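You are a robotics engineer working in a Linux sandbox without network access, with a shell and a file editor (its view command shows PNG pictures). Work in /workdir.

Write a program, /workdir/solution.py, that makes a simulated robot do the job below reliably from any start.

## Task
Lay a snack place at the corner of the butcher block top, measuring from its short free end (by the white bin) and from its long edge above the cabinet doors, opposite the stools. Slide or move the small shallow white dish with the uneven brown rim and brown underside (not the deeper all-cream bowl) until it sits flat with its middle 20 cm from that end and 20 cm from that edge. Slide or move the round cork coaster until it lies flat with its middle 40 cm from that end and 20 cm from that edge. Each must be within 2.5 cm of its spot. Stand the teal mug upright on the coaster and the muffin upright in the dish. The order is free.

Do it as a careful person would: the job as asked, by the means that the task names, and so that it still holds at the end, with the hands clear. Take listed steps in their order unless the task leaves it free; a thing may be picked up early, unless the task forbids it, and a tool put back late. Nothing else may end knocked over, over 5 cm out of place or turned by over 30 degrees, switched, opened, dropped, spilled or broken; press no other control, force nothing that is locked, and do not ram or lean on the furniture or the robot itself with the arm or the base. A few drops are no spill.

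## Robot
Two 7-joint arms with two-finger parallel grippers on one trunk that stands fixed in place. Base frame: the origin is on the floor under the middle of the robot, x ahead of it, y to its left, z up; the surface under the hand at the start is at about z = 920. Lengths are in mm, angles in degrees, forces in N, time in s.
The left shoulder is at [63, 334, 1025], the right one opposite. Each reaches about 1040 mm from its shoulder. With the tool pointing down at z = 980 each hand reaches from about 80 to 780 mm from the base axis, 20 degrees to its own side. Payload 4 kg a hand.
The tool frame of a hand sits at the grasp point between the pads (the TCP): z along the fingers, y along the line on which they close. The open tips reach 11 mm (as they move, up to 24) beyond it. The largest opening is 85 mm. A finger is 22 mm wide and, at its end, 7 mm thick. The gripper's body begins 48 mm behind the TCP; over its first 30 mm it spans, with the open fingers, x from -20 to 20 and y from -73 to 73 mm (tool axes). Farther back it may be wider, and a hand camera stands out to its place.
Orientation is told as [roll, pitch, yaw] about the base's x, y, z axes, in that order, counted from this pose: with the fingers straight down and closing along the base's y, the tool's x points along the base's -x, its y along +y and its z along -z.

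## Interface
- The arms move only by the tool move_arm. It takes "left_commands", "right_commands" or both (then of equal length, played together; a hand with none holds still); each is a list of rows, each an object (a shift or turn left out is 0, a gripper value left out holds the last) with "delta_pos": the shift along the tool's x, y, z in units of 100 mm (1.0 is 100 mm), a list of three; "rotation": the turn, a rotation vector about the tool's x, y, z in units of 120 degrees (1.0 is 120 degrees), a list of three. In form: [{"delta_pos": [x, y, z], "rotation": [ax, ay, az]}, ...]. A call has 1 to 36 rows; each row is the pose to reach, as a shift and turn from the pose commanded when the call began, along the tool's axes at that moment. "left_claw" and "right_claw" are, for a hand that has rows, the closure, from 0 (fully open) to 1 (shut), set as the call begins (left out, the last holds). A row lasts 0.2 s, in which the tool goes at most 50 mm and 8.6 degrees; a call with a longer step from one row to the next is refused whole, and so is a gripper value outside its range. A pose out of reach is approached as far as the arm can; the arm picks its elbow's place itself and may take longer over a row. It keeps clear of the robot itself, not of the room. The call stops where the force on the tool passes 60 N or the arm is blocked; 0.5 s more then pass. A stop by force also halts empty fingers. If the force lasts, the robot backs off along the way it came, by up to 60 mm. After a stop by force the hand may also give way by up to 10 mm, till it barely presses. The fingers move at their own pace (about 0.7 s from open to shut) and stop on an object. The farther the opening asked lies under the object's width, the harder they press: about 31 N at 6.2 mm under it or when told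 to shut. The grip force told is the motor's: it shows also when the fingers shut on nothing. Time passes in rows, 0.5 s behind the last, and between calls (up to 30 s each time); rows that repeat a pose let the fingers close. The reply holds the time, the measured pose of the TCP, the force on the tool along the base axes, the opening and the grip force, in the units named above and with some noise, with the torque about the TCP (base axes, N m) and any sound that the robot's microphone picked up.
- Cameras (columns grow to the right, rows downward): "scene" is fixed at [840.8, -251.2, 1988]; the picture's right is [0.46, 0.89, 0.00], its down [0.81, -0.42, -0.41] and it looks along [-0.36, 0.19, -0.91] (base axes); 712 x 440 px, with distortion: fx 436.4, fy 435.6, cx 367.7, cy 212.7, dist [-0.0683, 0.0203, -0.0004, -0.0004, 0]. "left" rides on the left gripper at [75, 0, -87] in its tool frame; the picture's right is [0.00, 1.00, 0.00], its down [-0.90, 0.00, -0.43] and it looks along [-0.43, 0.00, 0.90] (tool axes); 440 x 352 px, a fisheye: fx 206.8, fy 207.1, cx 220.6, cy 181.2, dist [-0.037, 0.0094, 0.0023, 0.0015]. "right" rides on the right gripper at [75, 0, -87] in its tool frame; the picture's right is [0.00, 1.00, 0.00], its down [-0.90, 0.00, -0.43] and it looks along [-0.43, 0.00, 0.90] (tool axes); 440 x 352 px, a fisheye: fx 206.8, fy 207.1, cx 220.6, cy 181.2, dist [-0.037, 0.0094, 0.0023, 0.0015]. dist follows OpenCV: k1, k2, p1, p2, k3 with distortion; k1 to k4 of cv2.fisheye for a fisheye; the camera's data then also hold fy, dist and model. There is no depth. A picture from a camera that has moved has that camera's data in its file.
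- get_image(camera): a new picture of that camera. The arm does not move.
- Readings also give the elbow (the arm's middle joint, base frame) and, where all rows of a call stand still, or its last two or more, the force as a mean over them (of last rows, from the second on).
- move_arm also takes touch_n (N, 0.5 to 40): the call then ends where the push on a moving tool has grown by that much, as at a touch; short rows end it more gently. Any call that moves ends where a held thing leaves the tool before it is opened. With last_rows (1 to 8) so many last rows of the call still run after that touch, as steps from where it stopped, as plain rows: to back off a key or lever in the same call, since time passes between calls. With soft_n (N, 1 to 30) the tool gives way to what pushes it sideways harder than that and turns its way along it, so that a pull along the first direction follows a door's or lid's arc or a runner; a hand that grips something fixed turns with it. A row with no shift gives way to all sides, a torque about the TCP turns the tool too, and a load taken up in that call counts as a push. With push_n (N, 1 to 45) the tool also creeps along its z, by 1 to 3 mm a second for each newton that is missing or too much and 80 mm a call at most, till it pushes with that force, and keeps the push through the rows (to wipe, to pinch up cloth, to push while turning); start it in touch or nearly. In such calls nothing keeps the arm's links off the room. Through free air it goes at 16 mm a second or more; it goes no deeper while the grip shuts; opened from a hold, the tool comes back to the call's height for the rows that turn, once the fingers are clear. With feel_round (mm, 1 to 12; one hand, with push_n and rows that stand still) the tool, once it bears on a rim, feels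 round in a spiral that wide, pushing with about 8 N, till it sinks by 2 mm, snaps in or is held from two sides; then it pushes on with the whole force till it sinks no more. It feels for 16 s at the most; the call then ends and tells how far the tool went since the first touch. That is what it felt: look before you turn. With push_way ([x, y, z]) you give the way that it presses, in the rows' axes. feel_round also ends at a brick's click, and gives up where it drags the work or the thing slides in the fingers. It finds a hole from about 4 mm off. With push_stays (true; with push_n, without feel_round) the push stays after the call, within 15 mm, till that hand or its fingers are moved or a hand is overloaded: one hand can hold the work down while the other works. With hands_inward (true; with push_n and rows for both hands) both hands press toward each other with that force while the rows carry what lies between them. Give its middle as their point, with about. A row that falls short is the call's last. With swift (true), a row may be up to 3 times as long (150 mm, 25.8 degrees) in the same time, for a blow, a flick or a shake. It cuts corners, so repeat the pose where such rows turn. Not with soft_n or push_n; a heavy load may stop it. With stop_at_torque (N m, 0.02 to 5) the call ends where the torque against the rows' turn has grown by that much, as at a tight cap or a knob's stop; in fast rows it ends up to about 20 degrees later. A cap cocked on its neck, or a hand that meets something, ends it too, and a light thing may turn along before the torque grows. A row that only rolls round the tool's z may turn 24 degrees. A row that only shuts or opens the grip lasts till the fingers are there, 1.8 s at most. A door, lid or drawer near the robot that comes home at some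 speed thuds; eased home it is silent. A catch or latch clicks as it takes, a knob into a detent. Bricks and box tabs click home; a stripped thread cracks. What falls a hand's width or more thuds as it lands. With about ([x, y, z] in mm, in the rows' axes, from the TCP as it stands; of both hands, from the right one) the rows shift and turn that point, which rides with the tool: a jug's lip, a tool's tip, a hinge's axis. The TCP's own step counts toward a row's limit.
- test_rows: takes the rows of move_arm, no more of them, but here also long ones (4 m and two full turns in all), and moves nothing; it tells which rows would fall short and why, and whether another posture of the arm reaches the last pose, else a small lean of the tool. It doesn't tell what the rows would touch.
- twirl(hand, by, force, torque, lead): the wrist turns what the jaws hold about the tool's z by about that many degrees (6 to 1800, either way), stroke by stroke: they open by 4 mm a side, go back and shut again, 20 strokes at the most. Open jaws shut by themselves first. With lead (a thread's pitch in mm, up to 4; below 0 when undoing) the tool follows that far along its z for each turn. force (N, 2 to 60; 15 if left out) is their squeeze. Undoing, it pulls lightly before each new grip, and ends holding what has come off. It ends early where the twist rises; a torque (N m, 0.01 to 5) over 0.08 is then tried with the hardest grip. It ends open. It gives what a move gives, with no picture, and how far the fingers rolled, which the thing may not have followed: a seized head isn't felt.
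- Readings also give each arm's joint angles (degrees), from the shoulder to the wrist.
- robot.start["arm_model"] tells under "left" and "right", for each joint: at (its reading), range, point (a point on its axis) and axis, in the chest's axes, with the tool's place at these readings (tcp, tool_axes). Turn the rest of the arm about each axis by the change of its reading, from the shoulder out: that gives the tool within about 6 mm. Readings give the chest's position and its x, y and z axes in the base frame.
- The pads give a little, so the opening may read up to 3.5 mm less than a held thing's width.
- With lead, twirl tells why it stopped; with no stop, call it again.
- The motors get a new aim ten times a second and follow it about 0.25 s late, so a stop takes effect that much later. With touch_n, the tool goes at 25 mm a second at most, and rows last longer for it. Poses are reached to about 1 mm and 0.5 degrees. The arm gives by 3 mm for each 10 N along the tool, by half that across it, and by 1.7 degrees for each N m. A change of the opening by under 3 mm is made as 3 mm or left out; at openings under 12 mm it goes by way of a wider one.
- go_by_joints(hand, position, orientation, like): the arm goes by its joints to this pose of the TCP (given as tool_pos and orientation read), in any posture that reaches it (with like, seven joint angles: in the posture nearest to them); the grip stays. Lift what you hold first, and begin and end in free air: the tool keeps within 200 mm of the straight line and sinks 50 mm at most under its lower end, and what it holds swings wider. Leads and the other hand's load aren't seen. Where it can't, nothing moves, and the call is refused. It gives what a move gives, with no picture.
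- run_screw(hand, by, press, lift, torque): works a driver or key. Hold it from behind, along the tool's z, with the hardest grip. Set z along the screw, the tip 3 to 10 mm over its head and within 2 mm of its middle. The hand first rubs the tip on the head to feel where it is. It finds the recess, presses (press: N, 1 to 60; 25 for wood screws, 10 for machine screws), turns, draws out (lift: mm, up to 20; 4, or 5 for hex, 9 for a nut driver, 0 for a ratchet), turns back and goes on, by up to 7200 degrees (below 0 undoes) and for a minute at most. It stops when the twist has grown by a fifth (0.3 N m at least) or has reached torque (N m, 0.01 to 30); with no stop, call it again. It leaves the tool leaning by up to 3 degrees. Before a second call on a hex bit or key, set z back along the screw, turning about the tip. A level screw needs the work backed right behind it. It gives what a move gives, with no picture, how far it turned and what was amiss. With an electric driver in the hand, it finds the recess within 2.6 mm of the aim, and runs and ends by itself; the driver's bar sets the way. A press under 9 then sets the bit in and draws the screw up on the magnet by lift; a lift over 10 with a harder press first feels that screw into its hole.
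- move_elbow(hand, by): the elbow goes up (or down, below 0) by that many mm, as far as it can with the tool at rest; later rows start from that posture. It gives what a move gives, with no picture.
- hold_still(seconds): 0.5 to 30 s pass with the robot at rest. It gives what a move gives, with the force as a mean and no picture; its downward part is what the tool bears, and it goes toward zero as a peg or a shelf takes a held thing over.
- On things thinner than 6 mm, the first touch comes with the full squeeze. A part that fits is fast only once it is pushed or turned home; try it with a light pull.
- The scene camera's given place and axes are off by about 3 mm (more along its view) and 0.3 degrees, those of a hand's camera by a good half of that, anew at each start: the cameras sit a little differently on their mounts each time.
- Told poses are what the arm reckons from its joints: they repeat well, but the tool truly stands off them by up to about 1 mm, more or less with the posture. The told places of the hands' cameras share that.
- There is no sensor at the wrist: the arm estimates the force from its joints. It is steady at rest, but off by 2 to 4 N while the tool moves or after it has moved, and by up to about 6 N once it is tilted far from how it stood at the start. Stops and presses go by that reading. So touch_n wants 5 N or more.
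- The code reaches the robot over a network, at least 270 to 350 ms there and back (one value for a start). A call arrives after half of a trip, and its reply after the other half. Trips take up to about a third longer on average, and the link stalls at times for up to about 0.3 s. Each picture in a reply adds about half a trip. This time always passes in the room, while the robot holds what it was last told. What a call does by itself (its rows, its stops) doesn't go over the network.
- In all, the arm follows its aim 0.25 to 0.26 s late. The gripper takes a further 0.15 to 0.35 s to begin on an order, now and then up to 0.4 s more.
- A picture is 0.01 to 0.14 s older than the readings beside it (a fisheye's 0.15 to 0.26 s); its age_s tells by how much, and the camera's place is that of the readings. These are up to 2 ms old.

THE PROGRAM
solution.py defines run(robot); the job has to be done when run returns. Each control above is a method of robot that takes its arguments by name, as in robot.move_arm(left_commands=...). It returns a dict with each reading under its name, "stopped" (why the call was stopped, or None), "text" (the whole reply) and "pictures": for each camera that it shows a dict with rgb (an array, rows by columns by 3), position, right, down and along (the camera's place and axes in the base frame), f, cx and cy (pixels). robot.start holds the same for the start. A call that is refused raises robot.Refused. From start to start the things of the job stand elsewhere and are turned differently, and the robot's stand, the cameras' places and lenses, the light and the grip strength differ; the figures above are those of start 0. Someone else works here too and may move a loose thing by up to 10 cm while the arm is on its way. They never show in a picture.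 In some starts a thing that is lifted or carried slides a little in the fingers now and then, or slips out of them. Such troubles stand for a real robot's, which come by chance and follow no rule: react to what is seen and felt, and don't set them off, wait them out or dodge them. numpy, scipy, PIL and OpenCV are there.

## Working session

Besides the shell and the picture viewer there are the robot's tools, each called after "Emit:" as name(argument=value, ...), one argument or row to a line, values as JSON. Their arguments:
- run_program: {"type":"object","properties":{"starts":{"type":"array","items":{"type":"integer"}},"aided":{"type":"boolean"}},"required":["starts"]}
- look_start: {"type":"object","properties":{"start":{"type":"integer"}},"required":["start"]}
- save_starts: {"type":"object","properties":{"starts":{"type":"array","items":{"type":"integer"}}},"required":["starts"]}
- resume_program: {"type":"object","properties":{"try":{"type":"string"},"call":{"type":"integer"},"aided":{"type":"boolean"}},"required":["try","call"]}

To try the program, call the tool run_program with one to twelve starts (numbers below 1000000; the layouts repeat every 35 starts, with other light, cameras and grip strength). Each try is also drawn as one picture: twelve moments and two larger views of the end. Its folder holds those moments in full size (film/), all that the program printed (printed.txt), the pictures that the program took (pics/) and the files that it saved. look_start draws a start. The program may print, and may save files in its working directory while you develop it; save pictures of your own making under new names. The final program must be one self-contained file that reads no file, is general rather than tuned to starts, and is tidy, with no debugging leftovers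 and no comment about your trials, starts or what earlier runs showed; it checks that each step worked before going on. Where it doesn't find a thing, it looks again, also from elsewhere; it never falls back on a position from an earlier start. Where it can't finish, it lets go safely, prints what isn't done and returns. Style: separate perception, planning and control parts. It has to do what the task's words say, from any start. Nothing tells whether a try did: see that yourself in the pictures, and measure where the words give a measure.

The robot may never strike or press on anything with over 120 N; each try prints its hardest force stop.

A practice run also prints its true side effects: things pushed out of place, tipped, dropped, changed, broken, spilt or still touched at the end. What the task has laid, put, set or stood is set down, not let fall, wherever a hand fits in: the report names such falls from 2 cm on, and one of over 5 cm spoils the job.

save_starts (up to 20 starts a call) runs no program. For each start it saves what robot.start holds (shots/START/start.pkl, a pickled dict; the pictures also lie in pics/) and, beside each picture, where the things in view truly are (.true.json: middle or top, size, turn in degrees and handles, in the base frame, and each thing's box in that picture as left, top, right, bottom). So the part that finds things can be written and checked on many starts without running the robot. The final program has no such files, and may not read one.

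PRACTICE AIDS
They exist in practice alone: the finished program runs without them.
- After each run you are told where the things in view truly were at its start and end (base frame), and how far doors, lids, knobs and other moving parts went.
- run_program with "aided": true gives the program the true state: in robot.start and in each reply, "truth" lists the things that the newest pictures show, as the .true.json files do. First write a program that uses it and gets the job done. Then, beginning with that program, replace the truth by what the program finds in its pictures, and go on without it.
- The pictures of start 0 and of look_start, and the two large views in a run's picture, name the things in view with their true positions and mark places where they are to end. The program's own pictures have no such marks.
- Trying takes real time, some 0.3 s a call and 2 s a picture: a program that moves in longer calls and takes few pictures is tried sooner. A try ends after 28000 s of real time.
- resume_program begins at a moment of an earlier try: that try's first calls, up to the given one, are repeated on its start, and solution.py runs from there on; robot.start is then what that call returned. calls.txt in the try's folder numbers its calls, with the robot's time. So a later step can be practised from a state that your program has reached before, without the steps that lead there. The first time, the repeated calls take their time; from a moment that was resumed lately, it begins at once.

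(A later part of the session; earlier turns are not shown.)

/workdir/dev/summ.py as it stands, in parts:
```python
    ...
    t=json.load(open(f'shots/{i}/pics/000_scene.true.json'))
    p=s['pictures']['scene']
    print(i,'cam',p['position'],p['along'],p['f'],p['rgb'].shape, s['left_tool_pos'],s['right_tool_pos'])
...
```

View /workdir/dev/m0.png

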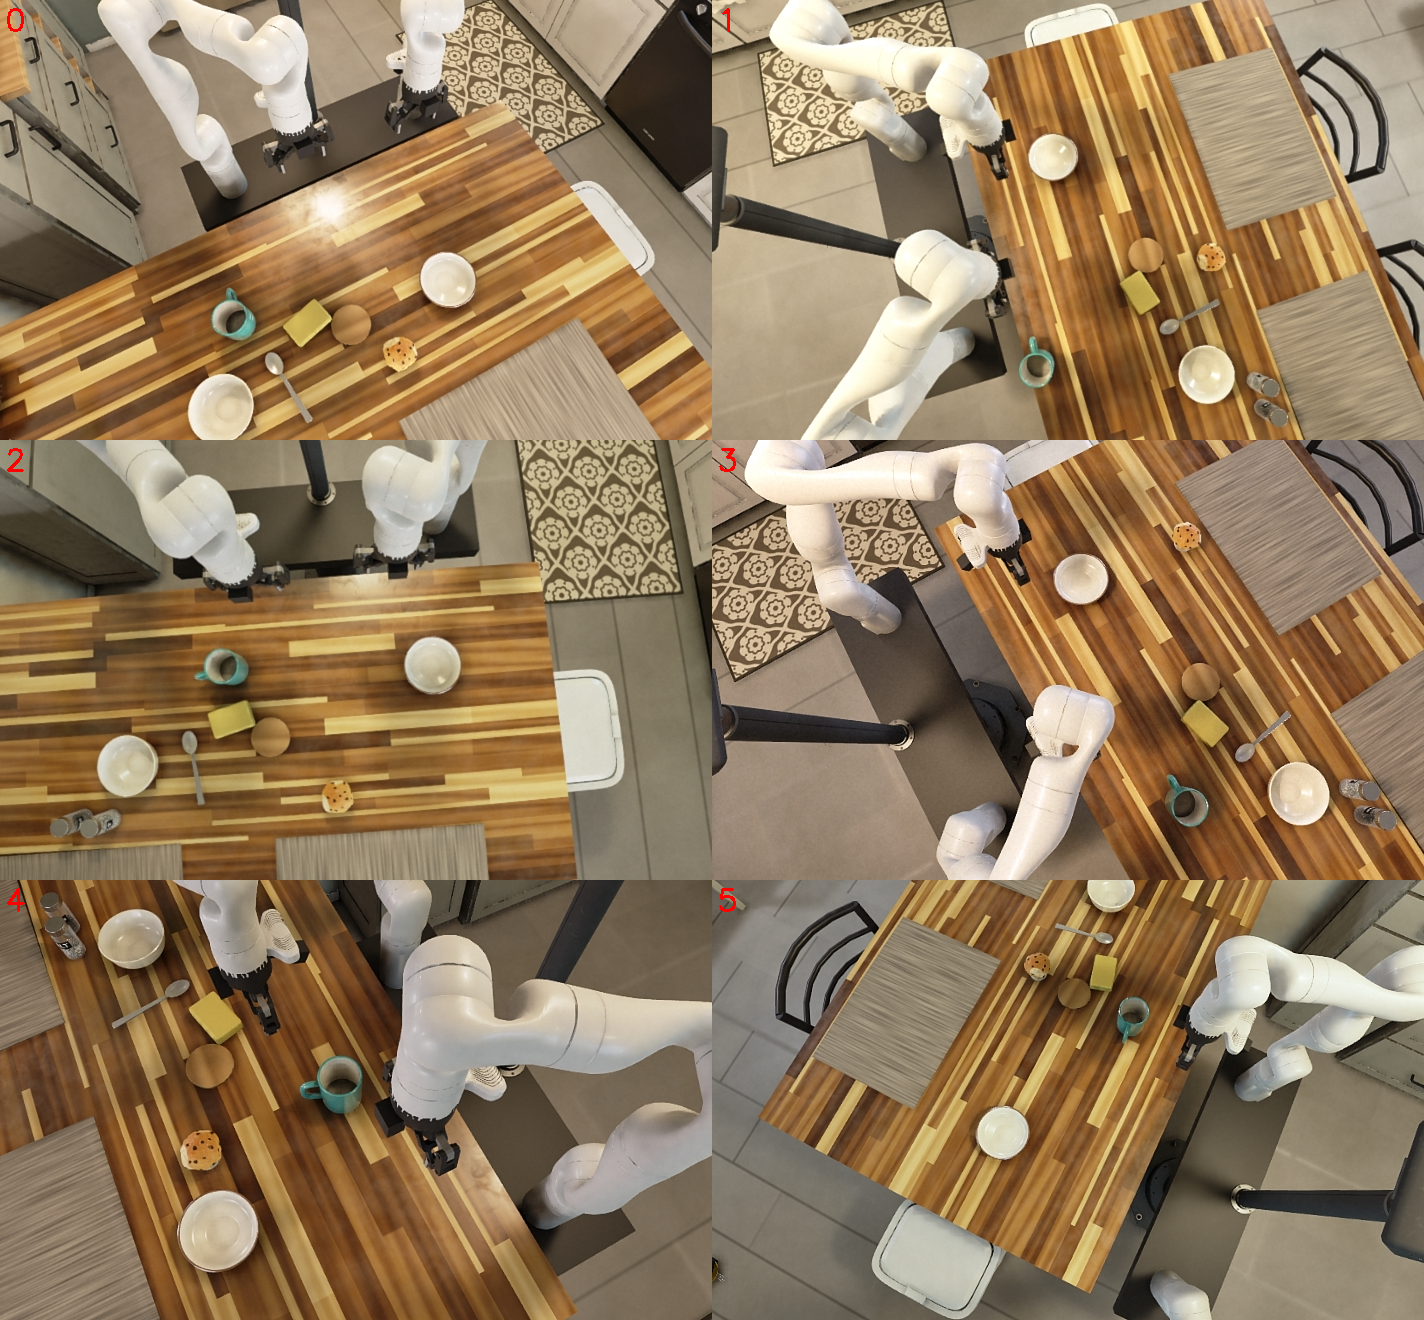

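View /workdir/dev/m1.png

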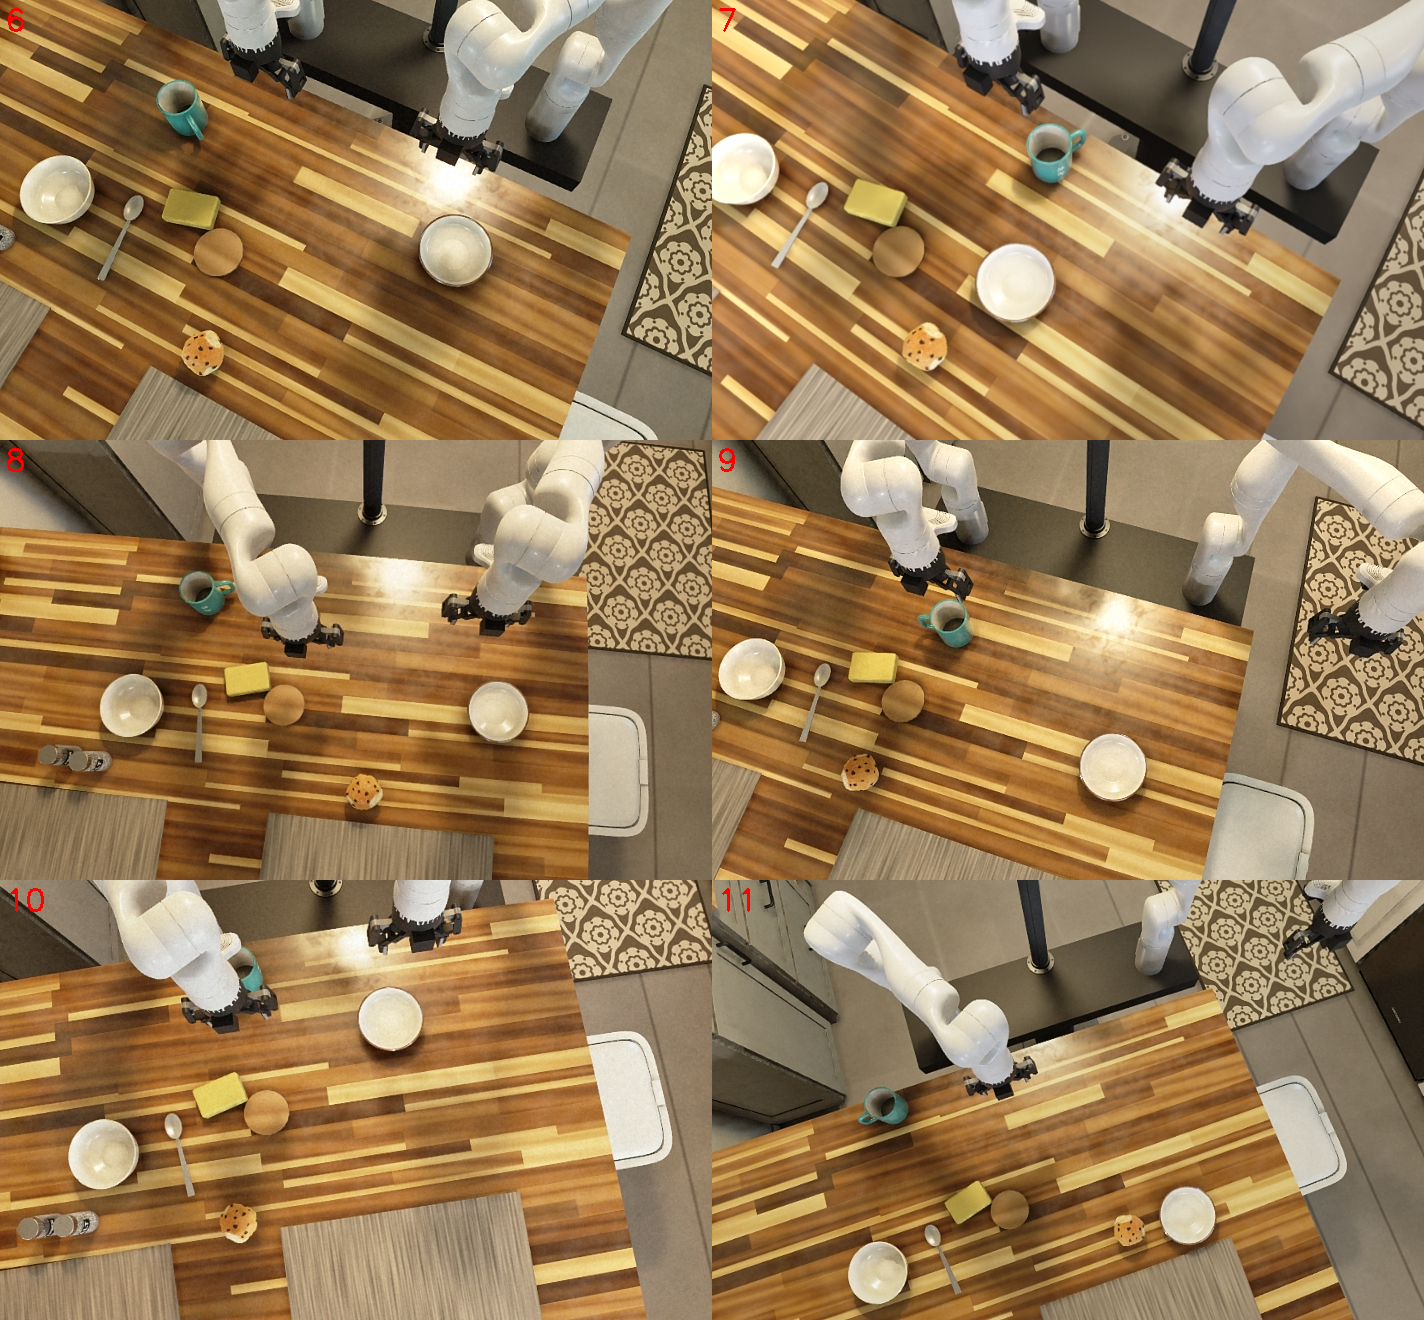

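View /workdir/dev/m2.png

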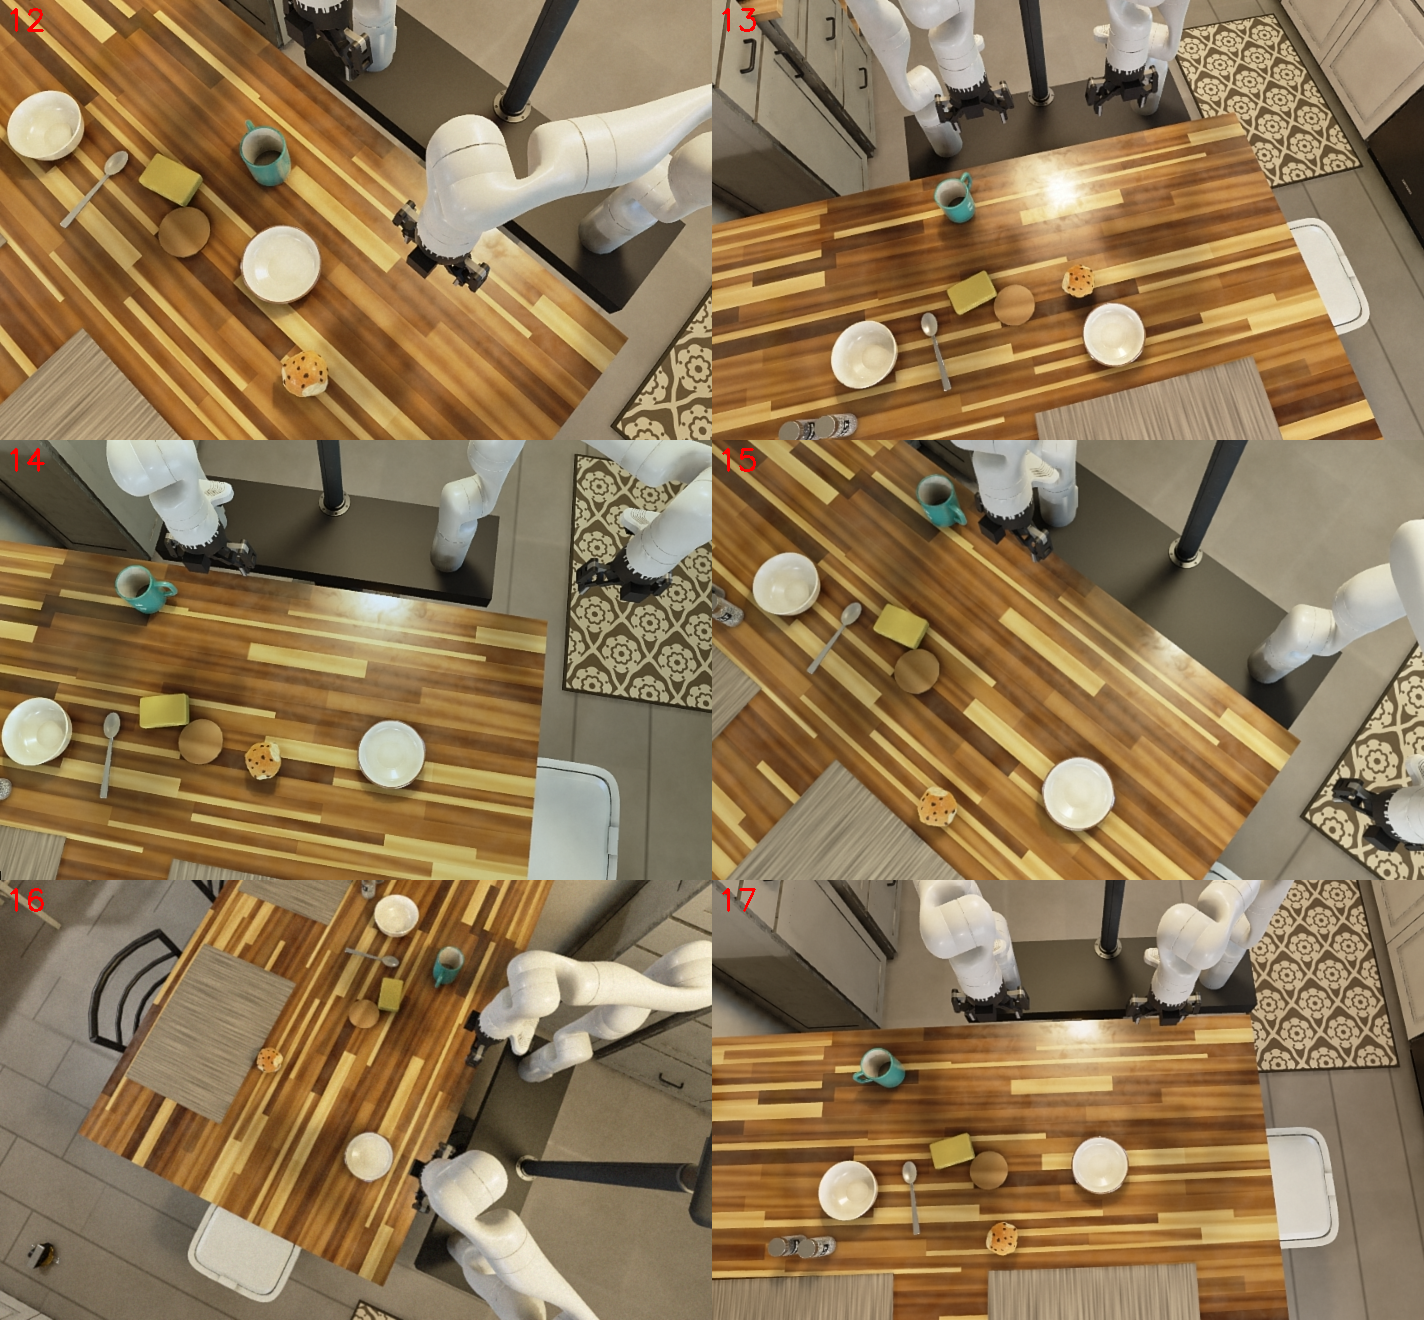

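```bash
cd /workdir; cat > dev/cam.py <<'E'
import numpy as np, cv2, pickle, json
class Cam:
    def __init__(s,p):
        s.rgb=np.asarray(p['rgb']); s.pos=np.array(p['position'],float)
        s.R=np.array([p['right'],p['down'],p['along']],float)
        s.fx=p['f']; s.fy=p.get('fy',p['f']); s.cx=p['cx']; s.cy=p['cy']
        s.k=np.array(p.get('dist',np.zeros(5)),float); s.fish=p.get('model')=='fisheye'
    def proj(s,P):
        q=(np.asarray(P,float)-s.pos)@s.R.T
        x,y,z=q[...,0],q[...,1],q[...,2]
        if s.fish:
            r=np.hypot(x,y)+1e-9; t=np.arctan2(r,z); t2=t*t
            d=t*(1+t2*(s.k[0]+t2*(s.k[1]+t2*(s.k[2]+t2*s.k[3]))))
            a,b=x/r*d,y/r*d
        else:
            x=x/z;y=y/z;r2=x*x+y*y;k1,k2,p1,p2,k3=s.k
            g=1+r2*(k1+r2*(k2+r2*k3))
            a=x*g+2*p1*x*y+p2*(r2+2*x*x); b=y*g+p1*(r2+2*y*y)+2*p2*x*y
        return np.stack([s.cx+s.fx*a,s.cy+s.fy*b],-1)
    def ortho(s,x0,x1,y0,y1,z,res=2.0):
        xs=np.arange(x0,x1,res); ys=np.arange(y0,y1,res)
        X,Y=np.meshgrid(xs,ys,indexing='ij')
        uv=s.proj(np.stack([X,Y,np.full_like(X,z)],-1)).astype(np.float32)
        return cv2.remap(s.rgb,uv[...,0],uv[...,1],cv2.INTER_CUBIC)
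def load(i):
    s=pickle.load(open(f'/workdir/shots/{i}/start.pkl','rb'))
    t={th['name']:th for th in json.load(open(f'/workdir/shots/{i}/pics/000_scene.true.json'))['things']}
    return s,t
E
cat > dev/o1.py <<'E'
import sys; sys.path.insert(0,'dev')
from cam import *
ims=[]
for i in range(40):
    s,t=load(i); c=Cam(s['pictures']['scene']); tx,ty,_=t['butcher block top']['top']
    ex,ey=tx-510,ty+730
    im=c.ortho(ex-60,ex+760,ey-1200,ey+60,920,2.0)
    cv2.drawMarker(im,(600,30),(255,0,255),cv2.MARKER_CROSS,14)
    for g in (200,400): cv2.circle(im,(600-g//2,130),4,(0,255,0),-1)
    cv2.putText(im,str(i),(5,30),0,1,(255,0,0),2)
    ims.append(im)
    print(i,[ (n,[round(t[n]['centre'][0]-ex),round(ey-t[n]['centre'][1])]) for n in ['game dish','mug','muffin','coaster']],ex,ey)
g=ims[18:35]+[ims[39]]
g=[cv2.resize(x,None,fx=.75,fy=.75,interpolation=cv2.INTER_AREA) for x in g]
for k in range(2):
    cv2.imwrite(f'dev/o{k}.png',np.vstack([np.hstack(g[9*k+j:9*k+j+3]) for j in (0,3,6)])[...,::-1])
E
python3 dev/o1.py
```

```text
0 [('game dish', [408, 455]), ('mug', [249, 942]), ('muffin', [504, 644]), ('coaster', [390, 710])] 270.0 510.0
1 [('game dish', [226, 376]), ('mug', [35, 879]), ('muffin', [544, 769]), ('coaster', [390, 710])] 270.0 460.0
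2 [('game dish', [248, 306]), ('mug', [223, 812]), ('muffin', [536, 556]), ('coaster', [390, 710])] 270.0 560.0
3 [('game dish', [264, 338]), ('mug', [194, 909]), ('muffin', [555, 376]), ('coaster', [390, 710])] 320.0 410.0
4 [('game dish', [484, 394]), ('mug', [202, 540]), ('muffin', [461, 536]), ('coaster', [390, 710])] 170.0 510.0
5 [('game dish', [378, 264]), ('mug', [205, 677]), ('muffin', [512, 723]), ('coaster', [390, 710])] 270.0 410.0
6 [('game dish', [194, 304]), ('mug', [180, 898]), ('muffin', [563, 624]), ('coaster', [390, 710])] 320.0 560.0
7 [('game dish', [324, 491]), ('mug', [78, 560]), ('muffin', [496, 553]), ('coaster', [390, 710])] 320.0 460.0
8 [('game dish', [362, 225]), ('mug', [147, 910]), ('muffin', [564, 506]), ('coaster', [390, 710])] 170.0 560.0
9 [('game dish', [398, 231]), ('mug', [206, 672]), ('muffin', [563, 720]), ('coaster', [390, 710])] 220.0 460.0
10 [('game dish', [238, 421]), ('mug', [72, 719]), ('muffin', [606, 786]), ('coaster', [390, 710])] 170.0 510.0
11 [('game dish', [545, 303]), ('mug', [54, 939]), ('muffin', [528, 450]), ('coaster', [390, 710])] 270.0 410.0
12 [('game dish', [314, 528]), ('mug', [188, 702]), ('muffin', [418, 366]), ('coaster', [390, 710])] 270.0 460.0
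13 [('game dish', [513, 507]), ('mug', [101, 787]), ('muffin', [381, 555]), ('coaster', [390, 710])] 270.0 510.0
14 [('game dish', [353, 309]), ('mug', [87, 887]), ('muffin', [407, 560]), ('coaster', [390, 710])] 270.0 560.0
15 [('game dish', [369, 290]), ('mug', [80, 901]), ('muffin', [559, 481]), ('coaster', [390, 710])] 220.0 460.0
16 [('game dish', [191, 317]), ('mug', [216, 928]), ('muffin', [574, 447]), ('coaster', [390, 710])] 270.0 510.0
17 [('game dish', [391, 434]), ('mug', [135, 987]), ('muffin', [554, 672]), ('coaster', [390, 710])] 270.0 360.0
18 [('game dish', [457, 418]), ('mug', [248, 538]), ('muffin', [542, 615]), ('coaster', [390, 710])] 270.0 410.0
19 [('game dish', [372, 373]), ('mug', [143, 918]), ('muffin', [577, 478]), ('coaster', [390, 710])] 270.0 460.0
20 [('game dish', [314, 445]), ('mug', [157, 893]), ('muffin', [535, 696]), ('coaster', [390, 710])] 170.0 510.0
21 [('game dish', [443, 292]), ('mug', [54, 610]), ('muffin', [503, 657]), ('coaster', [390, 710])] 170.0 460.0
22 [('game dish', [234, 492]), ('mug', [200, 662]), ('muffin', [586, 493]), ('coaster', [390, 710])] 320.0 510.0
23 [('game dish', [178, 317]), ('mug', [71, 918]), ('muffin', [615, 786]), ('coaster', [390, 710])] 270.0 510.0
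24 [('game dish', [314, 245]), ('mug', [286, 945]), ('muffin', [287, 527]), ('coaster', [390, 710])] 270.0 460.0
25 [('game dish', [290, 236]), ('mug', [279, 967]), ('muffin', [406, 545]), ('coaster', [390, 710])] 320.0 560.0
26 [('game dish', [424, 220]), ('mug', [147, 928]), ('muffin', [395, 441]), ('coaster', [390, 710])] 320.0 460.0
27 [('game dish', [369, 428]), ('mug', [210, 834]), ('muffin', [297, 585]), ('coaster', [390, 710])] 320.0 460.0
28 [('game dish', [408, 236]), ('mug', [69, 734]), ('muffin', [349, 584]), ('coaster', [390, 710])] 170.0 360.0
29 [('game dish', [253, 469]), ('mug', [63, 690]), ('muffin', [529, 678]), ('coaster', [390, 710])] 170.0 510.0
30 [('game dish', [306, 518]), ('mug', [106, 833]), ('muffin', [484, 362]), ('coaster', [390, 710])] 270.0 510.0
31 [('game dish', [227, 570]), ('mug', [111, 811]), ('muffin', [409, 559]), ('coaster', [390, 710])] 270.0 510.0
32 [('game dish', [335, 305]), ('mug', [184, 560]), ('muffin', [545, 778]), ('coaster', [390, 710])] 270.0 460.0
33 [('game dish', [359, 185]), ('mug', [242, 592]), ('muffin', [571, 467]), ('coaster', [390, 710])] 220.0 410.0
34 [('game dish', [224, 474]), ('mug', [148, 743]), ('muffin', [417, 483]), ('coaster', [390, 710])] 270.0 410.0
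35 [('game dish', [408, 455]), ('mug', [249, 942]), ('muffin', [504, 644]), ('coaster', [390, 710])] 270.0 510.0
36 [('game dish', [226, 376]), ('mug', [35, 879]), ('muffin', [544, 769]), ('coaster', [390, 710])] 270.0 460.0
37 [('game dish', [248, 306]), ('mug', [223, 812]), ('muffin', [536, 556]), ('coaster', [390, 710])] 270.0 560.0
38 [('game dish', [264, 338]), ('mug', [194, 909]), ('muffin', [555, 376]), ('coaster', [390, 710])] 320.0 410.0
39 [('game dish', [484, 394]), ('mug', [202, 540]), ('muffin', [461, 536]), ('coaster', [390, 710])] 170.0 510.0
```

View /workdir/dev/o0.png

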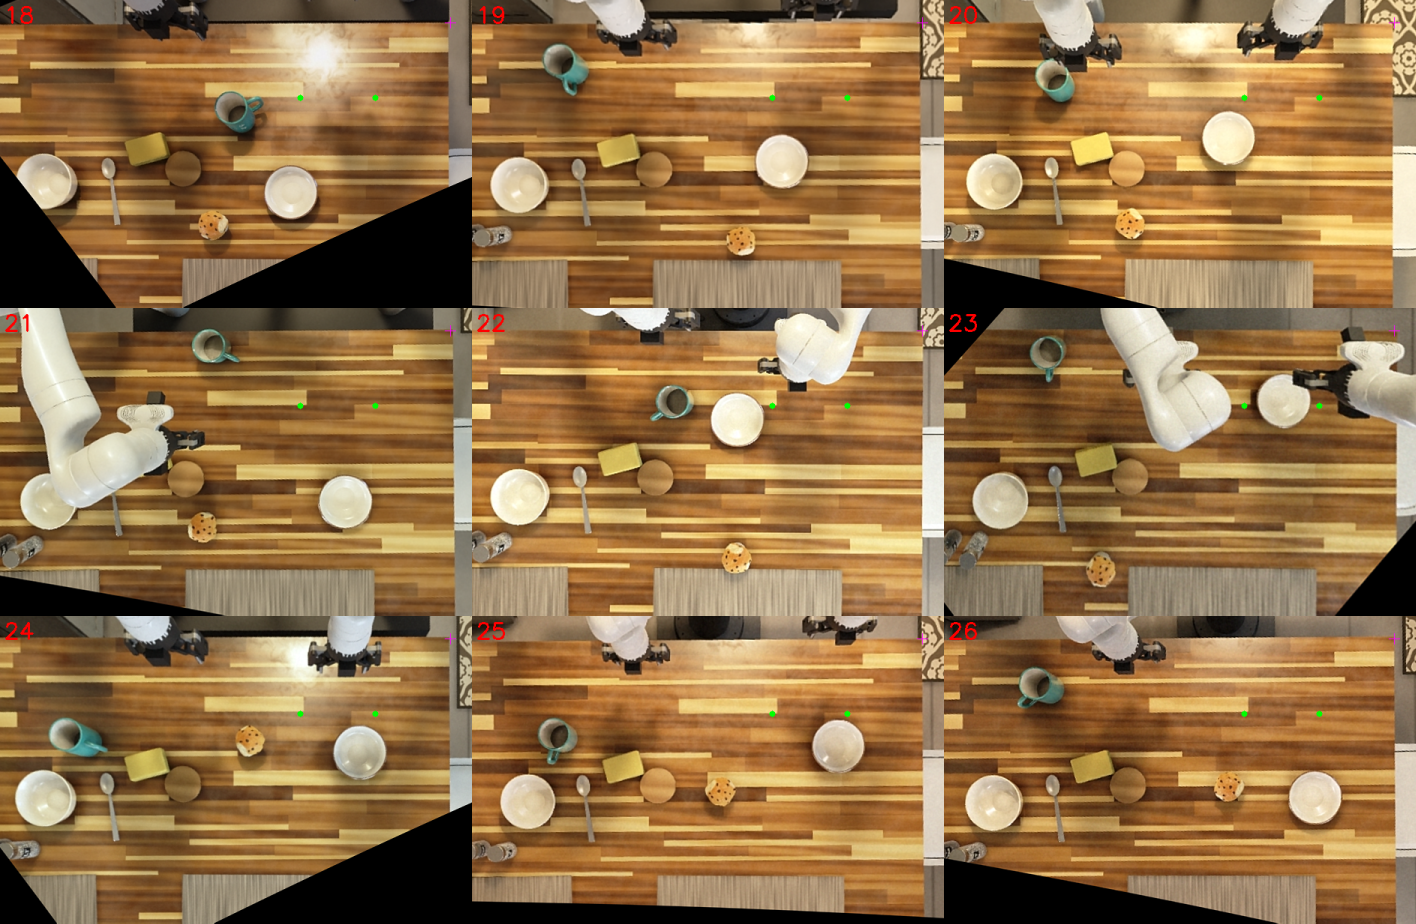

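View /workdir/dev/o1.png

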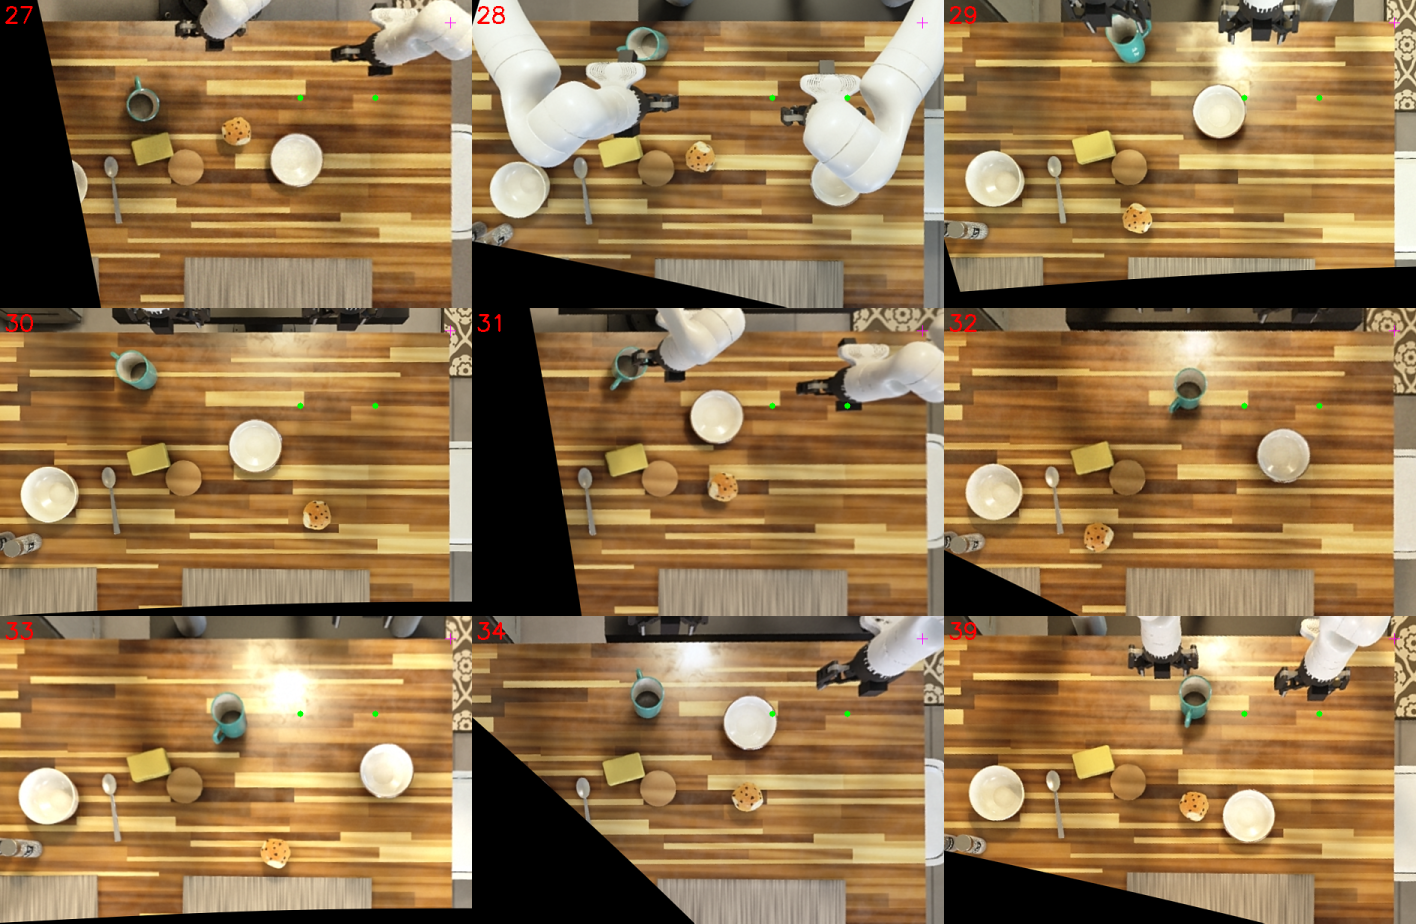

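```bash
cd /workdir; cat > dev/xlib.py <<'E'
import numpy as np, pickle, time
from scipy.spatial.transform import Rotation as Rot
R0=np.diag([-1.,1,-1])
SH={'left':np.array([63.,334,1025]),'right':np.array([63.,-334,1025])}
def Rm(p):
    return (Rot.from_rotvec(np.radians([p[3],p[4],0]))*Rot.from_euler('z',p[5],degrees=True)).as_matrix()@R0
def az(h,pos): return np.degrees(np.arctan2(pos[1]-SH[h][1],pos[0]-SH[h][0]))
def pose_of(h,r):
    pos=np.array(r[h+'_tool_pos'],float); R=Rot.from_euler('xyz',r[h+'_orientation'],degrees=True).as_matrix()
    up=R[:,2]; ax=np.cross([0,0,1],up); n=np.linalg.norm(ax)
    v=ax/n*np.arctan2(n,up[2]) if n>1e-9 else np.zeros(3)
    Y=Rot.from_rotvec(-v).as_matrix()@R; yaw=np.degrees(np.arctan2(Y[1,0],Y[0,0]))
    a=az(h,pos); yaw=a+(yaw-a)%360
    return np.array([*pos,*np.degrees(v[:2]),yaw])
def mk(h,pos,lean=0,rel=180,laz=None):
    a=az(h,pos); la=np.radians(a if laz is None else laz)
    return np.array([*pos,lean*np.sin(la),-lean*np.cos(la),a+rel],float)
class X:
    def __init__(s,robot):
        s.r=robot; s.last=robot.start; s.cmd={h:pose_of(h,s.last) for h in SH}; s.pics=[]; s.truth={}; s.note(s.last)
    def note(s,r):
        s.last=r
        t=r.get('truth')
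        if t:
            for th in (t['things'] if isinstance(t,dict) and 'things' in t else t):
                if isinstance(th,dict): s.truth[th['name']]=th
    def go(s,h,tgt,step=40,rstep=7,claw=None,hold=0,**kw):
        a=s.cmd[h]; tgt=np.array(tgt,float)
        n=max(1,int(np.ceil(max(np.linalg.norm(tgt[:3]-a[:3])/step,np.linalg.norm(tgt[3:]-a[3:])/rstep))))
        ps=[a+(tgt-a)*(i+1)/n for i in range(n)]+[tgt]*hold
        while ps:
            ch,ps=ps[:36],ps[36:]; b=s.cmd[h]; Rb=Rm(b)
            rows=[{'delta_pos':(Rb.T@(p[:3]-b[:3])/100).tolist(),'rotation':(Rot.from_matrix(Rb.T@Rm(p)).as_rotvec(degrees=True)/120).tolist()} for p in ch]
            k={h+'_commands':rows,**kw}
            if claw is not None: k[h+'_claw']=claw
            r=s.r.move_arm(**k); s.note(r); s.cmd[h]=ch[-1].copy()
            if r['stopped']:
                print('STOP',r['stopped']); s.cmd[h]=pose_of(h,r); break
        m=pose_of(h,r)
        print(f"t={r['time_s']} {h} at",m.round(1),'err',(m-tgt).round(1),'F',r[h+'_wrist_force'],'w',r[h+'_width'],r[h+'_finger_force'],'j',r[h+'_joint angles'],list(r.get('pictures',{})))
        return r
    def snap(s,cam,tag):
        r=s.r.get_image(camera=cam); s.note(r)
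        s.pics.append(dict(tag=tag,cam=cam,pic={k:(np.array(v) if k=='rgb' else v) for k,v in r['pictures'][cam].items()},truth=dict(s.truth),read={k:v for k,v in r.items() if k not in('pictures','truth')}))
        return r
    def save(s): pickle.dump(s.pics,open('snaps.pkl','wb'))
E
cat > dev/e1.py <<'E'
def run(robot):
    x=X(robot); print(robot.start.get('truth')); print([m for m in dir(robot) if not m.startswith('_')])
    T=lambda n:np.array(x.truth[n]['centre'],float)
    try:
        r=x.go('left',mk('left',[200,600,1220],0,180)); print(r['text']); print(r.keys())
        x.go('right',mk('right',[200,-600,1220],0,180))
        r=x.snap('scene','park'); print(r['text'], r.keys()); x.snap('left','park'); x.snap('right','park')
        mug,mf,co,di=T('mug'),T('muffin'),T('coaster'),T('game dish')
        h='right'
        x.go(h,mk(h,[mug[0],mug[1],1150])); x.snap(h,'mug hi')
        x.go(h,mk(h,[mug[0],mug[1],1060])); x.snap(h,'mug lo')
        x.go(h,mk(h,[co[0]-40,co[1],1100],10)); x.snap(h,'co hi')
        x.go(h,mk(h,[co[0],co[1],1020])); x.snap(h,'co lo')
        x.go(h,mk(h,[mf[0]-40,mf[1]-10,1060],35)); x.snap(h,'mf hi')
        x.go(h,mk(h,[mf[0]-20,mf[1]-5,1020],35)); x.snap(h,'mf lo')
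        x.go(h,mk(h,[500,-200,1150],0,180))
        x.go(h,mk(h,[500,-200,1150],30,330))
        x.go(h,mk(h,[mf[0]-60,mf[1]-20,1040],40,330)); x.snap(h,'mf side'); x.snap('scene','mf side')
        print(robot.test_rows(right_commands=[{'delta_pos':[0,0,3]}]))
        x.go(h,mk(h,[500,-200,1150],30,330))
        x.go(h,mk(h,[200,-600,1220],0,180))
        h='left'
        x.go(h,mk(h,[420,360,1200])); x.snap(h,'corner')
        x.go(h,mk(h,[di[0]-40,di[1]+20,1100],10)); x.snap(h,'dish hi')
        x.go(h,mk(h,[di[0]-60,di[1]+28,1020],25)); x.snap(h,'dish lo')
        x.go(h,mk(h,[500,150,1150],30,30))
        x.go(h,mk(h,[di[0]-90,di[1]+30,1000],40,30)); x.snap(h,'dish side')
        x.go(h,mk(h,[500,150,1150],30,30))
    finally: x.save()
E
cat dev/xlib.py dev/e1.py > solution.py
```

```text
(no output)
```

Emit:
run_program(
  starts=[0],
  aided=true,
)

```text
start 0: the program ran to its end; ended at 75 s after 35 calls; force stops 0; side effects: none; picture: runs/003_start0/film.png
truly, at the start (base frame, mm): game dish middle [678.0, 55.0, 941.0], turned -5.0 degrees; butcher block top top [780.0, -220.0, 920.0], turned 90.0 degrees; coaster middle [660.0, -200.0, 923.0], turned 90.0 degrees; mug middle [519.0, -432.0, 968.0], turned 166.0 degrees; muffin middle [774.0, -134.0, 957.0], turned 104.0 degrees; sponge middle [610.0, -290.0, 934.0]
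truly, at the end (base frame, mm): game dish middle [678.0, 55.0, 941.0], turned -5.0 degrees; butcher block top top [780.0, -220.0, 920.0], turned 90.0 degrees; coaster middle [660.0, -200.0, 923.0], turned 90.0 degrees; mug middle [519.0, -432.0, 968.0], turned 166.0 degrees; muffin middle [774.0, -134.0, 957.0], turned 104.0 degrees
9.0, -432.0, 968.0], 'size': [117.0, 78.0, 95.0], 'yaw': 166.0, 'tilt': 0, 'foot_top_z': [920.0, 1015.0], 'handles': [[469.0, -420.0, 974.0]]}, {'name': 'muffin', 'centre': [774.0, -134.0, 957.0], 'size': [75.0, 75.0, 75.0], 'yaw': 104.0, 'tilt': 0, 'foot_top_z': [920.0, 995.0]}, {'name': 'sponge', 'centre': [610.0, -290.0, 934.0], 'corners': [[568.0, -251.0, 932.0], [593.0, -344.0, 936.0], [652.0, -328.0, 936.0], [627.0, -236.0, 936.0]], 'top_z': 948.0}, {'name': 'spoon', 'centre': [721.0, -390.0, 923.0], 'size': [29.0, 178.0, 6.0], 'yaw': 98.0, 'tilt': 0, 'foot_top_z': [920.0, 926.0]}, {'name': 'bowl', 'centre': [700.0, -530.0, 951.0], 'size': [140.0, 136.0, 61.0], 'yaw': 90.0, 'tilt': 0, 'foot_top_z': [920.0, 981.0]}, {'name': 'placemat', 'centre': [1075.0, 45.0, 921.0], 'corners': [[905.0, 297.0, 922.0], [900.0, -203.0, 922.0], [1245.0, -206.0, 922.0], [1250.0, 294.0, 922.0]], 'top_z': 922.0, 'own_corners': [[1245.0, -206.0, 922.0], [1250.0, 294.0, 922.0], [905.0, 297.0, 922.0], [900.0, -203.0, 922.0]], 'lies_open': 1.0}], 'pictures': {}}
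t=47.8 right at [ 499.1 -199.9 1149.5    8.8  -28.8  347.3] err [-0.9  0.1 -0.5 -0.  -0.1  0.2] F [0.5, 1.3, -0.2] w 85.3 0.1 j [4.1, -1.1, -11.5, 96.1, -1.1, 54.9, 152.0] []
t=55.4 right at [ 1.9960e+02 -6.0020e+02  1.2197e+03  1.0000e-01 -2.0000e-01  1.1700e+02] err [-0.4 -0.2 -0.3  0.1 -0.2 -0.3] F [-1.1, 2.6, -0.3] w 85.3 0.1 j [-42.3, -0.4, 20.7, 74.9, -0.1, 105.5, 0.0] []
t=58.7 left at [4.1970e+02 3.6040e+02 1.1997e+03 1.0000e-01 2.0000e-01 1.8430e+02] err [-0.3  0.4 -0.3  0.1  0.2  0.1] F [1.5, 0.5, -0.9] w 85.3 0.0 j [3.9, 7.3, 10.8, 70.4, -1.3, 102.5, 2.3] []
t=62.0 left at [ 637.5   74.5 1099.6   -4.1   -9.   155.7] err [-0.5 -0.5 -0.4  0.   0.1 -0.1] F [0.7, 1.6, 0.3] w 85.3 0.0 j [24.4, 39.7, 2.0, 40.1, -1.6, 90.3, 1.2] []
t=64.9 left at [ 617.9   81.7 1019.2  -10.4  -22.6  155.9] err [-0.1 -1.3 -0.8 -0.1  0.1  0.2] F [1.9, 2.4, -2.6] w 85.3 0.1 j [24.2, 25.8, 0.9, 83.4, -1.1, 45.9, 1.2] []
t=70.6 left at [ 499.8  149.3 1150.3  -11.8  -27.7    7. ] err [-0.2 -0.7  0.3 -0.2 -0.  -0.2] F [0.6, 1.4, -0.2] w 85.3 0.1 j [-3.4, 1.9, -26.0, 93.3, 0.6, 54.9, 150.5] []
t=72.4 left at [ 588.5   83.9 1000.4  -17.2  -36.2    4.5] err [ 0.5 -1.1  0.4 -0.  -0.  -0.1] F [-0.5, 1.5, -0.4] w 85.3 0.1 j [11.7, 19.3, -16.7, 107.9, 22.7, 14.4, 130.0] []
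t=75.0 left at [ 499.5  149.8 1149.9  -11.5  -27.7    7.2] err [-0.5 -0.2 -0.1  0.1 -0.   0.1] F [0.7, -1.1, -1.5] w 85.3 0.1 j [-4.0, 1.9, -26.7, 93.3, 1.0, 55.0, 150.0] []
```

```bash
cd /workdir; ls -R runs/003_start0 | head -70; head -c 5000 runs/003_start0/printed.txt; echo; cat runs/003_start0/calls.txt | cut -c1-150 | head -8
```

```text
runs/003_start0:
calls.txt
film
film.png
pics
printed.txt
snaps.pkl
solution.py

runs/003_start0/film:
00_0s.png
01_8s.png
02_16s.png
03_16s.png
04_23s.png
05_29s.png
06_42s.png
07_45s.png
08_55s.png
09_62s.png
10_71s.png
11_75s.png

runs/003_start0/pics:
000_left.json
000_left.png
000_right.json
000_right.png
000_scene.json
000_scene.png
005_scene.json
005_scene.png
006_left.json
006_left.png
007_right.json
007_right.png
009_right.json
009_right.png
012_right.json
012_right.png
014_right.json
014_right.png
017_right.json
017_right.png
019_right.json
019_right.png
022_right.json
022_right.png
027_right.json
027_right.png
028_scene.json
028_scene.png
034_left.json
034_left.png
037_left.json
037_left.png
039_left.json
039_left.png
043_left.json
043_left.png
[{'name': 'game dish', 'centre': [678.0, 55.0, 941.0], 'size': [140.0, 136.0, 42.0], 'yaw': -5.0, 'tilt': 0, 'foot_top_z': [920.0, 962.0]}, {'name': 'butcher block top', 'top': [780.0, -220.0, 920.0], 'size': [1360.0, 960.0], 'yaw': 90.0}, {'name': 'coaster', 'centre': [660.0, -200.0, 923.0], 'size': [96.0, 96.0, 7.0], 'yaw': 90.0, 'tilt': 0, 'foot_top_z': [920.0, 927.0]}, {'name': 'mug', 'centre': [519.0, -432.0, 968.0], 'size': [117.0, 78.0, 95.0], 'yaw': 166.0, 'tilt': 0, 'foot_top_z': [920.0, 1015.0], 'handles': [[469.0, -420.0, 974.0]]}, {'name': 'muffin', 'centre': [774.0, -134.0, 957.0], 'size': [75.0, 75.0, 75.0], 'yaw': 104.0, 'tilt': 0, 'foot_top_z': [920.0, 995.0]},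 {'name': 'sponge', 'centre': [610.0, -290.0, 934.0], 'corners': [[568.0, -251.0, 932.0], [593.0, -344.0, 936.0], [652.0, -328.0, 936.0], [627.0, -236.0, 936.0]], 'top_z': 948.0}]
['Refused', 'start']
t=7.8 left at [2.0020e+02 6.0050e+02 1.2197e+03 0.0000e+00 1.0000e-01 2.4280e+02] err [ 0.2  0.5 -0.3  0.   0.1  0.1] F [1.5, 0.8, -1.7] w 85.3 0.1 j [-22.4, -1.1, 39.7, 75.4, 0.8, 105.4, -0.5] []
time_s: 7.8
left_tool_pos: [200.2, 600.5, 1219.7]
left_orientation: [-0.1, 0.0, -117.2]
left_wrist_force: [1.5, 0.8, -1.7]
left_wrist_torque: [-0.2, 0.02, -0.1]
left_width: 85.3
left_finger_force: 0.1
left_joint angles: [-22.4, -1.1, 39.7, 75.4, 0.8, 105.4, -0.5]
left_elbow: [54.0, 335.0, 1445.9]
right_tool_pos: [346.1, -147.3, 1186.9]
right_orientation: [0.0, 0.0, 0.0]
right_wrist_force: [-0.6, 0.4, -0.3]
right_wrist_torque: [-0.21, -0.07, 0.03]
right_width: 85.3
right_finger_force: 0.1
right_joint angles: [32.2, 4.0, -0.2, 76.5, 0.0, 99.5, 147.7]
right_elbow: [87.9, -319.0, 1445.0]
left joints allow a turn about the tool's z of: [170.0, -170.0]
chest position: [0.0, 0.0, 1024.8]
chest axes: [[1.0, 0.0, 0.0], [0.0, 1.0, 0.0], [0.0, 0.0, 1.0]]
dict_keys(['stopped', 'text', 'time_s', 'left_tool_pos', 'left_orientation', 'left_wrist_force', 'left_wrist_torque', 'left_width', 'left_finger_force', 'left_joint angles', 'left_elbow', 'right_tool_pos', 'right_orientation', 'right_wrist_force', 'right_wrist_torque', 'right_width', 'right_finger_force', 'right_joint angles', 'right_elbow', "left joints allow a turn about the tool's z of", 'chest position', 'chest axes', 'truth', 'pictures'])
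t=15.7 right at [ 2.0000e+02 -6.0110e+02  1.2202e+03  0.0000e+00  1.0000e-01  1.1740e+02] err [ 0.  -1.1  0.2  0.   0.1  0.1] F [-0.5, 0.7, 0.7] w 85.3 0.0 j [-25.4, -0.7, 37.1, 75.0, 0.6, 105.6, 0.1] []
taken dict_keys(['stopped', 'text', 'taken', 'truth', 'pictures'])
t=20.7 right at [ 5.1850e+02 -4.3290e+02  1.1503e+03  2.0000e-01  2.0000e-01  1.6790e+02] err [-0.5 -0.9  0.3  0.2  0.2  0. ] F [-0.1, 0.1, -0.1] w 85.3 0.0 j [-4.6, 22.3, 14.5, 59.7, -5.7, 98.8, 5.1] []
t=23.3 right at [ 5.1940e+02 -4.3210e+02  1.0599e+03  1.0000e-01 -0.0000e+00  1.6780e+02] err [ 0.4 -0.1 -0.1  0.1 -0.  -0.1] F [-0.3, 1.0, 0.8] w 85.3 0.0 j [-3.8, 22.3, 13.8, 76.3, -5.4, 82.0, 5.2] []
t=26.8 right at [ 619.7 -200.9 1100.3    2.5   -9.6  193.4] err [-0.3 -0.9  0.3  0.2  0.1 -0.1] F [-1.8, 0.4, -0.2] w 85.3 0.0 j [15.9, 29.4, 6.4, 58.1, -3.8, 82.8, 2.9] []
t=28.7 right at [ 6.5910e+02 -2.0130e+02  1.0199e+03 -2.0000e-01  1.0000e-01  1.9260e+02] err [-0.9 -1.3 -0.1 -0.2  0.1 -0.1] F [0.1, 0.4, 0.9] w 85.3 0.0 j [14.4, 45.2, 6.5, 43.3, -4.4, 91.7, 2.7] []
t=32.0 right at [ 733.9 -143.7 1058.7    9.5  -33.8  195.9] err [-0.1  0.3 -1.3 -0.  -0.1  0.1] F [1.0, 0.0, 1.1] w 85.3 0.0 j [17.9, 30.8, 4.6, 72.9, -4.5, 41.4, 3.7] []
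t=33.7 right at [ 753.6 -139.3 1019.     9.5  -33.8  195.8] err [-0.4 -0.3 -1.  -0.1 -0.1  0. ] F [0.5, 0.4, 1.6] w 85.3 0.1 j [17.4, 35.1, 4.2, 72.9, -4.9, 37.1, 4.1] []
t=36.6 right at [ 4.9950e+02 -2.0050e+02  1.1497e+03 -1.0000e-01 -4.0000e-01  1.9720e+02] err [-0.5 -0.5 -0.3 -0.1 -0.4  0.2] F [0.2, 0.3, 0.2] w 85.3 0.0 j [19.0, 20.0, 4.3, 62.9, -1.3, 96.8, 2.0] []
t=41.9 right at [ 499.6 -200.7 1149.4    8.6  -28.6  347.2] err [-0.4 -0.7 -0.6 -0.2  0.1  0.2] F [0.0, 0.7, 1.9] w 85.3 0.0 j [4.7, -0.9, -11.1, 95.9, -0.7, 55.1, 151.6] []
t=44.1 right at [ 713.6 -153.9 1040.1   10.8  -38.3  345.6] err [-0.4  0.1  0.1  0.2  0.3  0.2] F [-0.2, 0.6, 0.7] w 85.3 0.1 j [10.2, 27.1, -6.8, 86.0, 6.0, 27.3, 146.1] []
{'stopped': None, 'text': 'every row is in reach', 'every row is in reach': '', 'truth': [{'name': 'game dish', 'centre': [678.0, 55.0, 941.0], 'size': [140.0, 136.0, 42.0], 'yaw': -5.0, 'tilt': 0, 'foot_top_z': [920.0, 962.0]}, {'name': 'butcher block top', 'top': [780.0, -220.0, 920.0], 'size': [1360.0, 960.0], 'yaw': 90.0}, {'name': 'coaster', 'centre': [660.0, -200.0, 923.0], 'size': [96.0, 96.0, 7.0], 'yaw': 90.0, 'tilt': 0, 'foot_top_z': [920.0, 927.0]}, {'name': 'mug', 'centre': [519.0, -432.0, 968.0], 'size': [117.0, 78.0, 95.0], 'yaw': 166.0, 'tilt': 0, 'foot_top_z': [920.0, 1015.0], 'handles': [[469.0, -420.0, 974.0]]}, {'name': 'muffin', 'centre': [774.0, -134.0, 957.0], 'size': [75.0, 75.0, 75.0], 'yaw': 104.0, 'tilt': 0, 'foot_top_z': [920.0, 995.0]
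1 7.8 s move_arm
2 15.7 s move_arm
3 16.0 s get_image
4 16.5 s get_image
5 17.0 s get_image
6 20.7 s move_arm
7 21.0 s get_image
8 23.3 s move_arm
```

```bash
cd /workdir; cat > dev/sheet.py <<'E'
import sys,pickle,numpy as np,cv2
S=pickle.load(open(sys.argv[1]+'/snaps.pkl','rb'))
pat=sys.argv[2] if len(sys.argv)>2 else ''
ims=[cv2.putText(s['pic']['rgb'].copy(),f"{i} {s['tag']}",(5,20),0,.6,(255,0,0),2) for i,s in enumerate(S) if s['cam']!='scene' and pat in s['tag']]
while len(ims)%4: ims.append(np.zeros_like(ims[0]))
cv2.imwrite('dev/s.png',np.vstack([np.hstack(ims[j:j+4]) for j in range(0,len(ims),4)])[...,::-1])
E
python3 dev/sheet.py runs/003_start0
```

```text
(no output)
```

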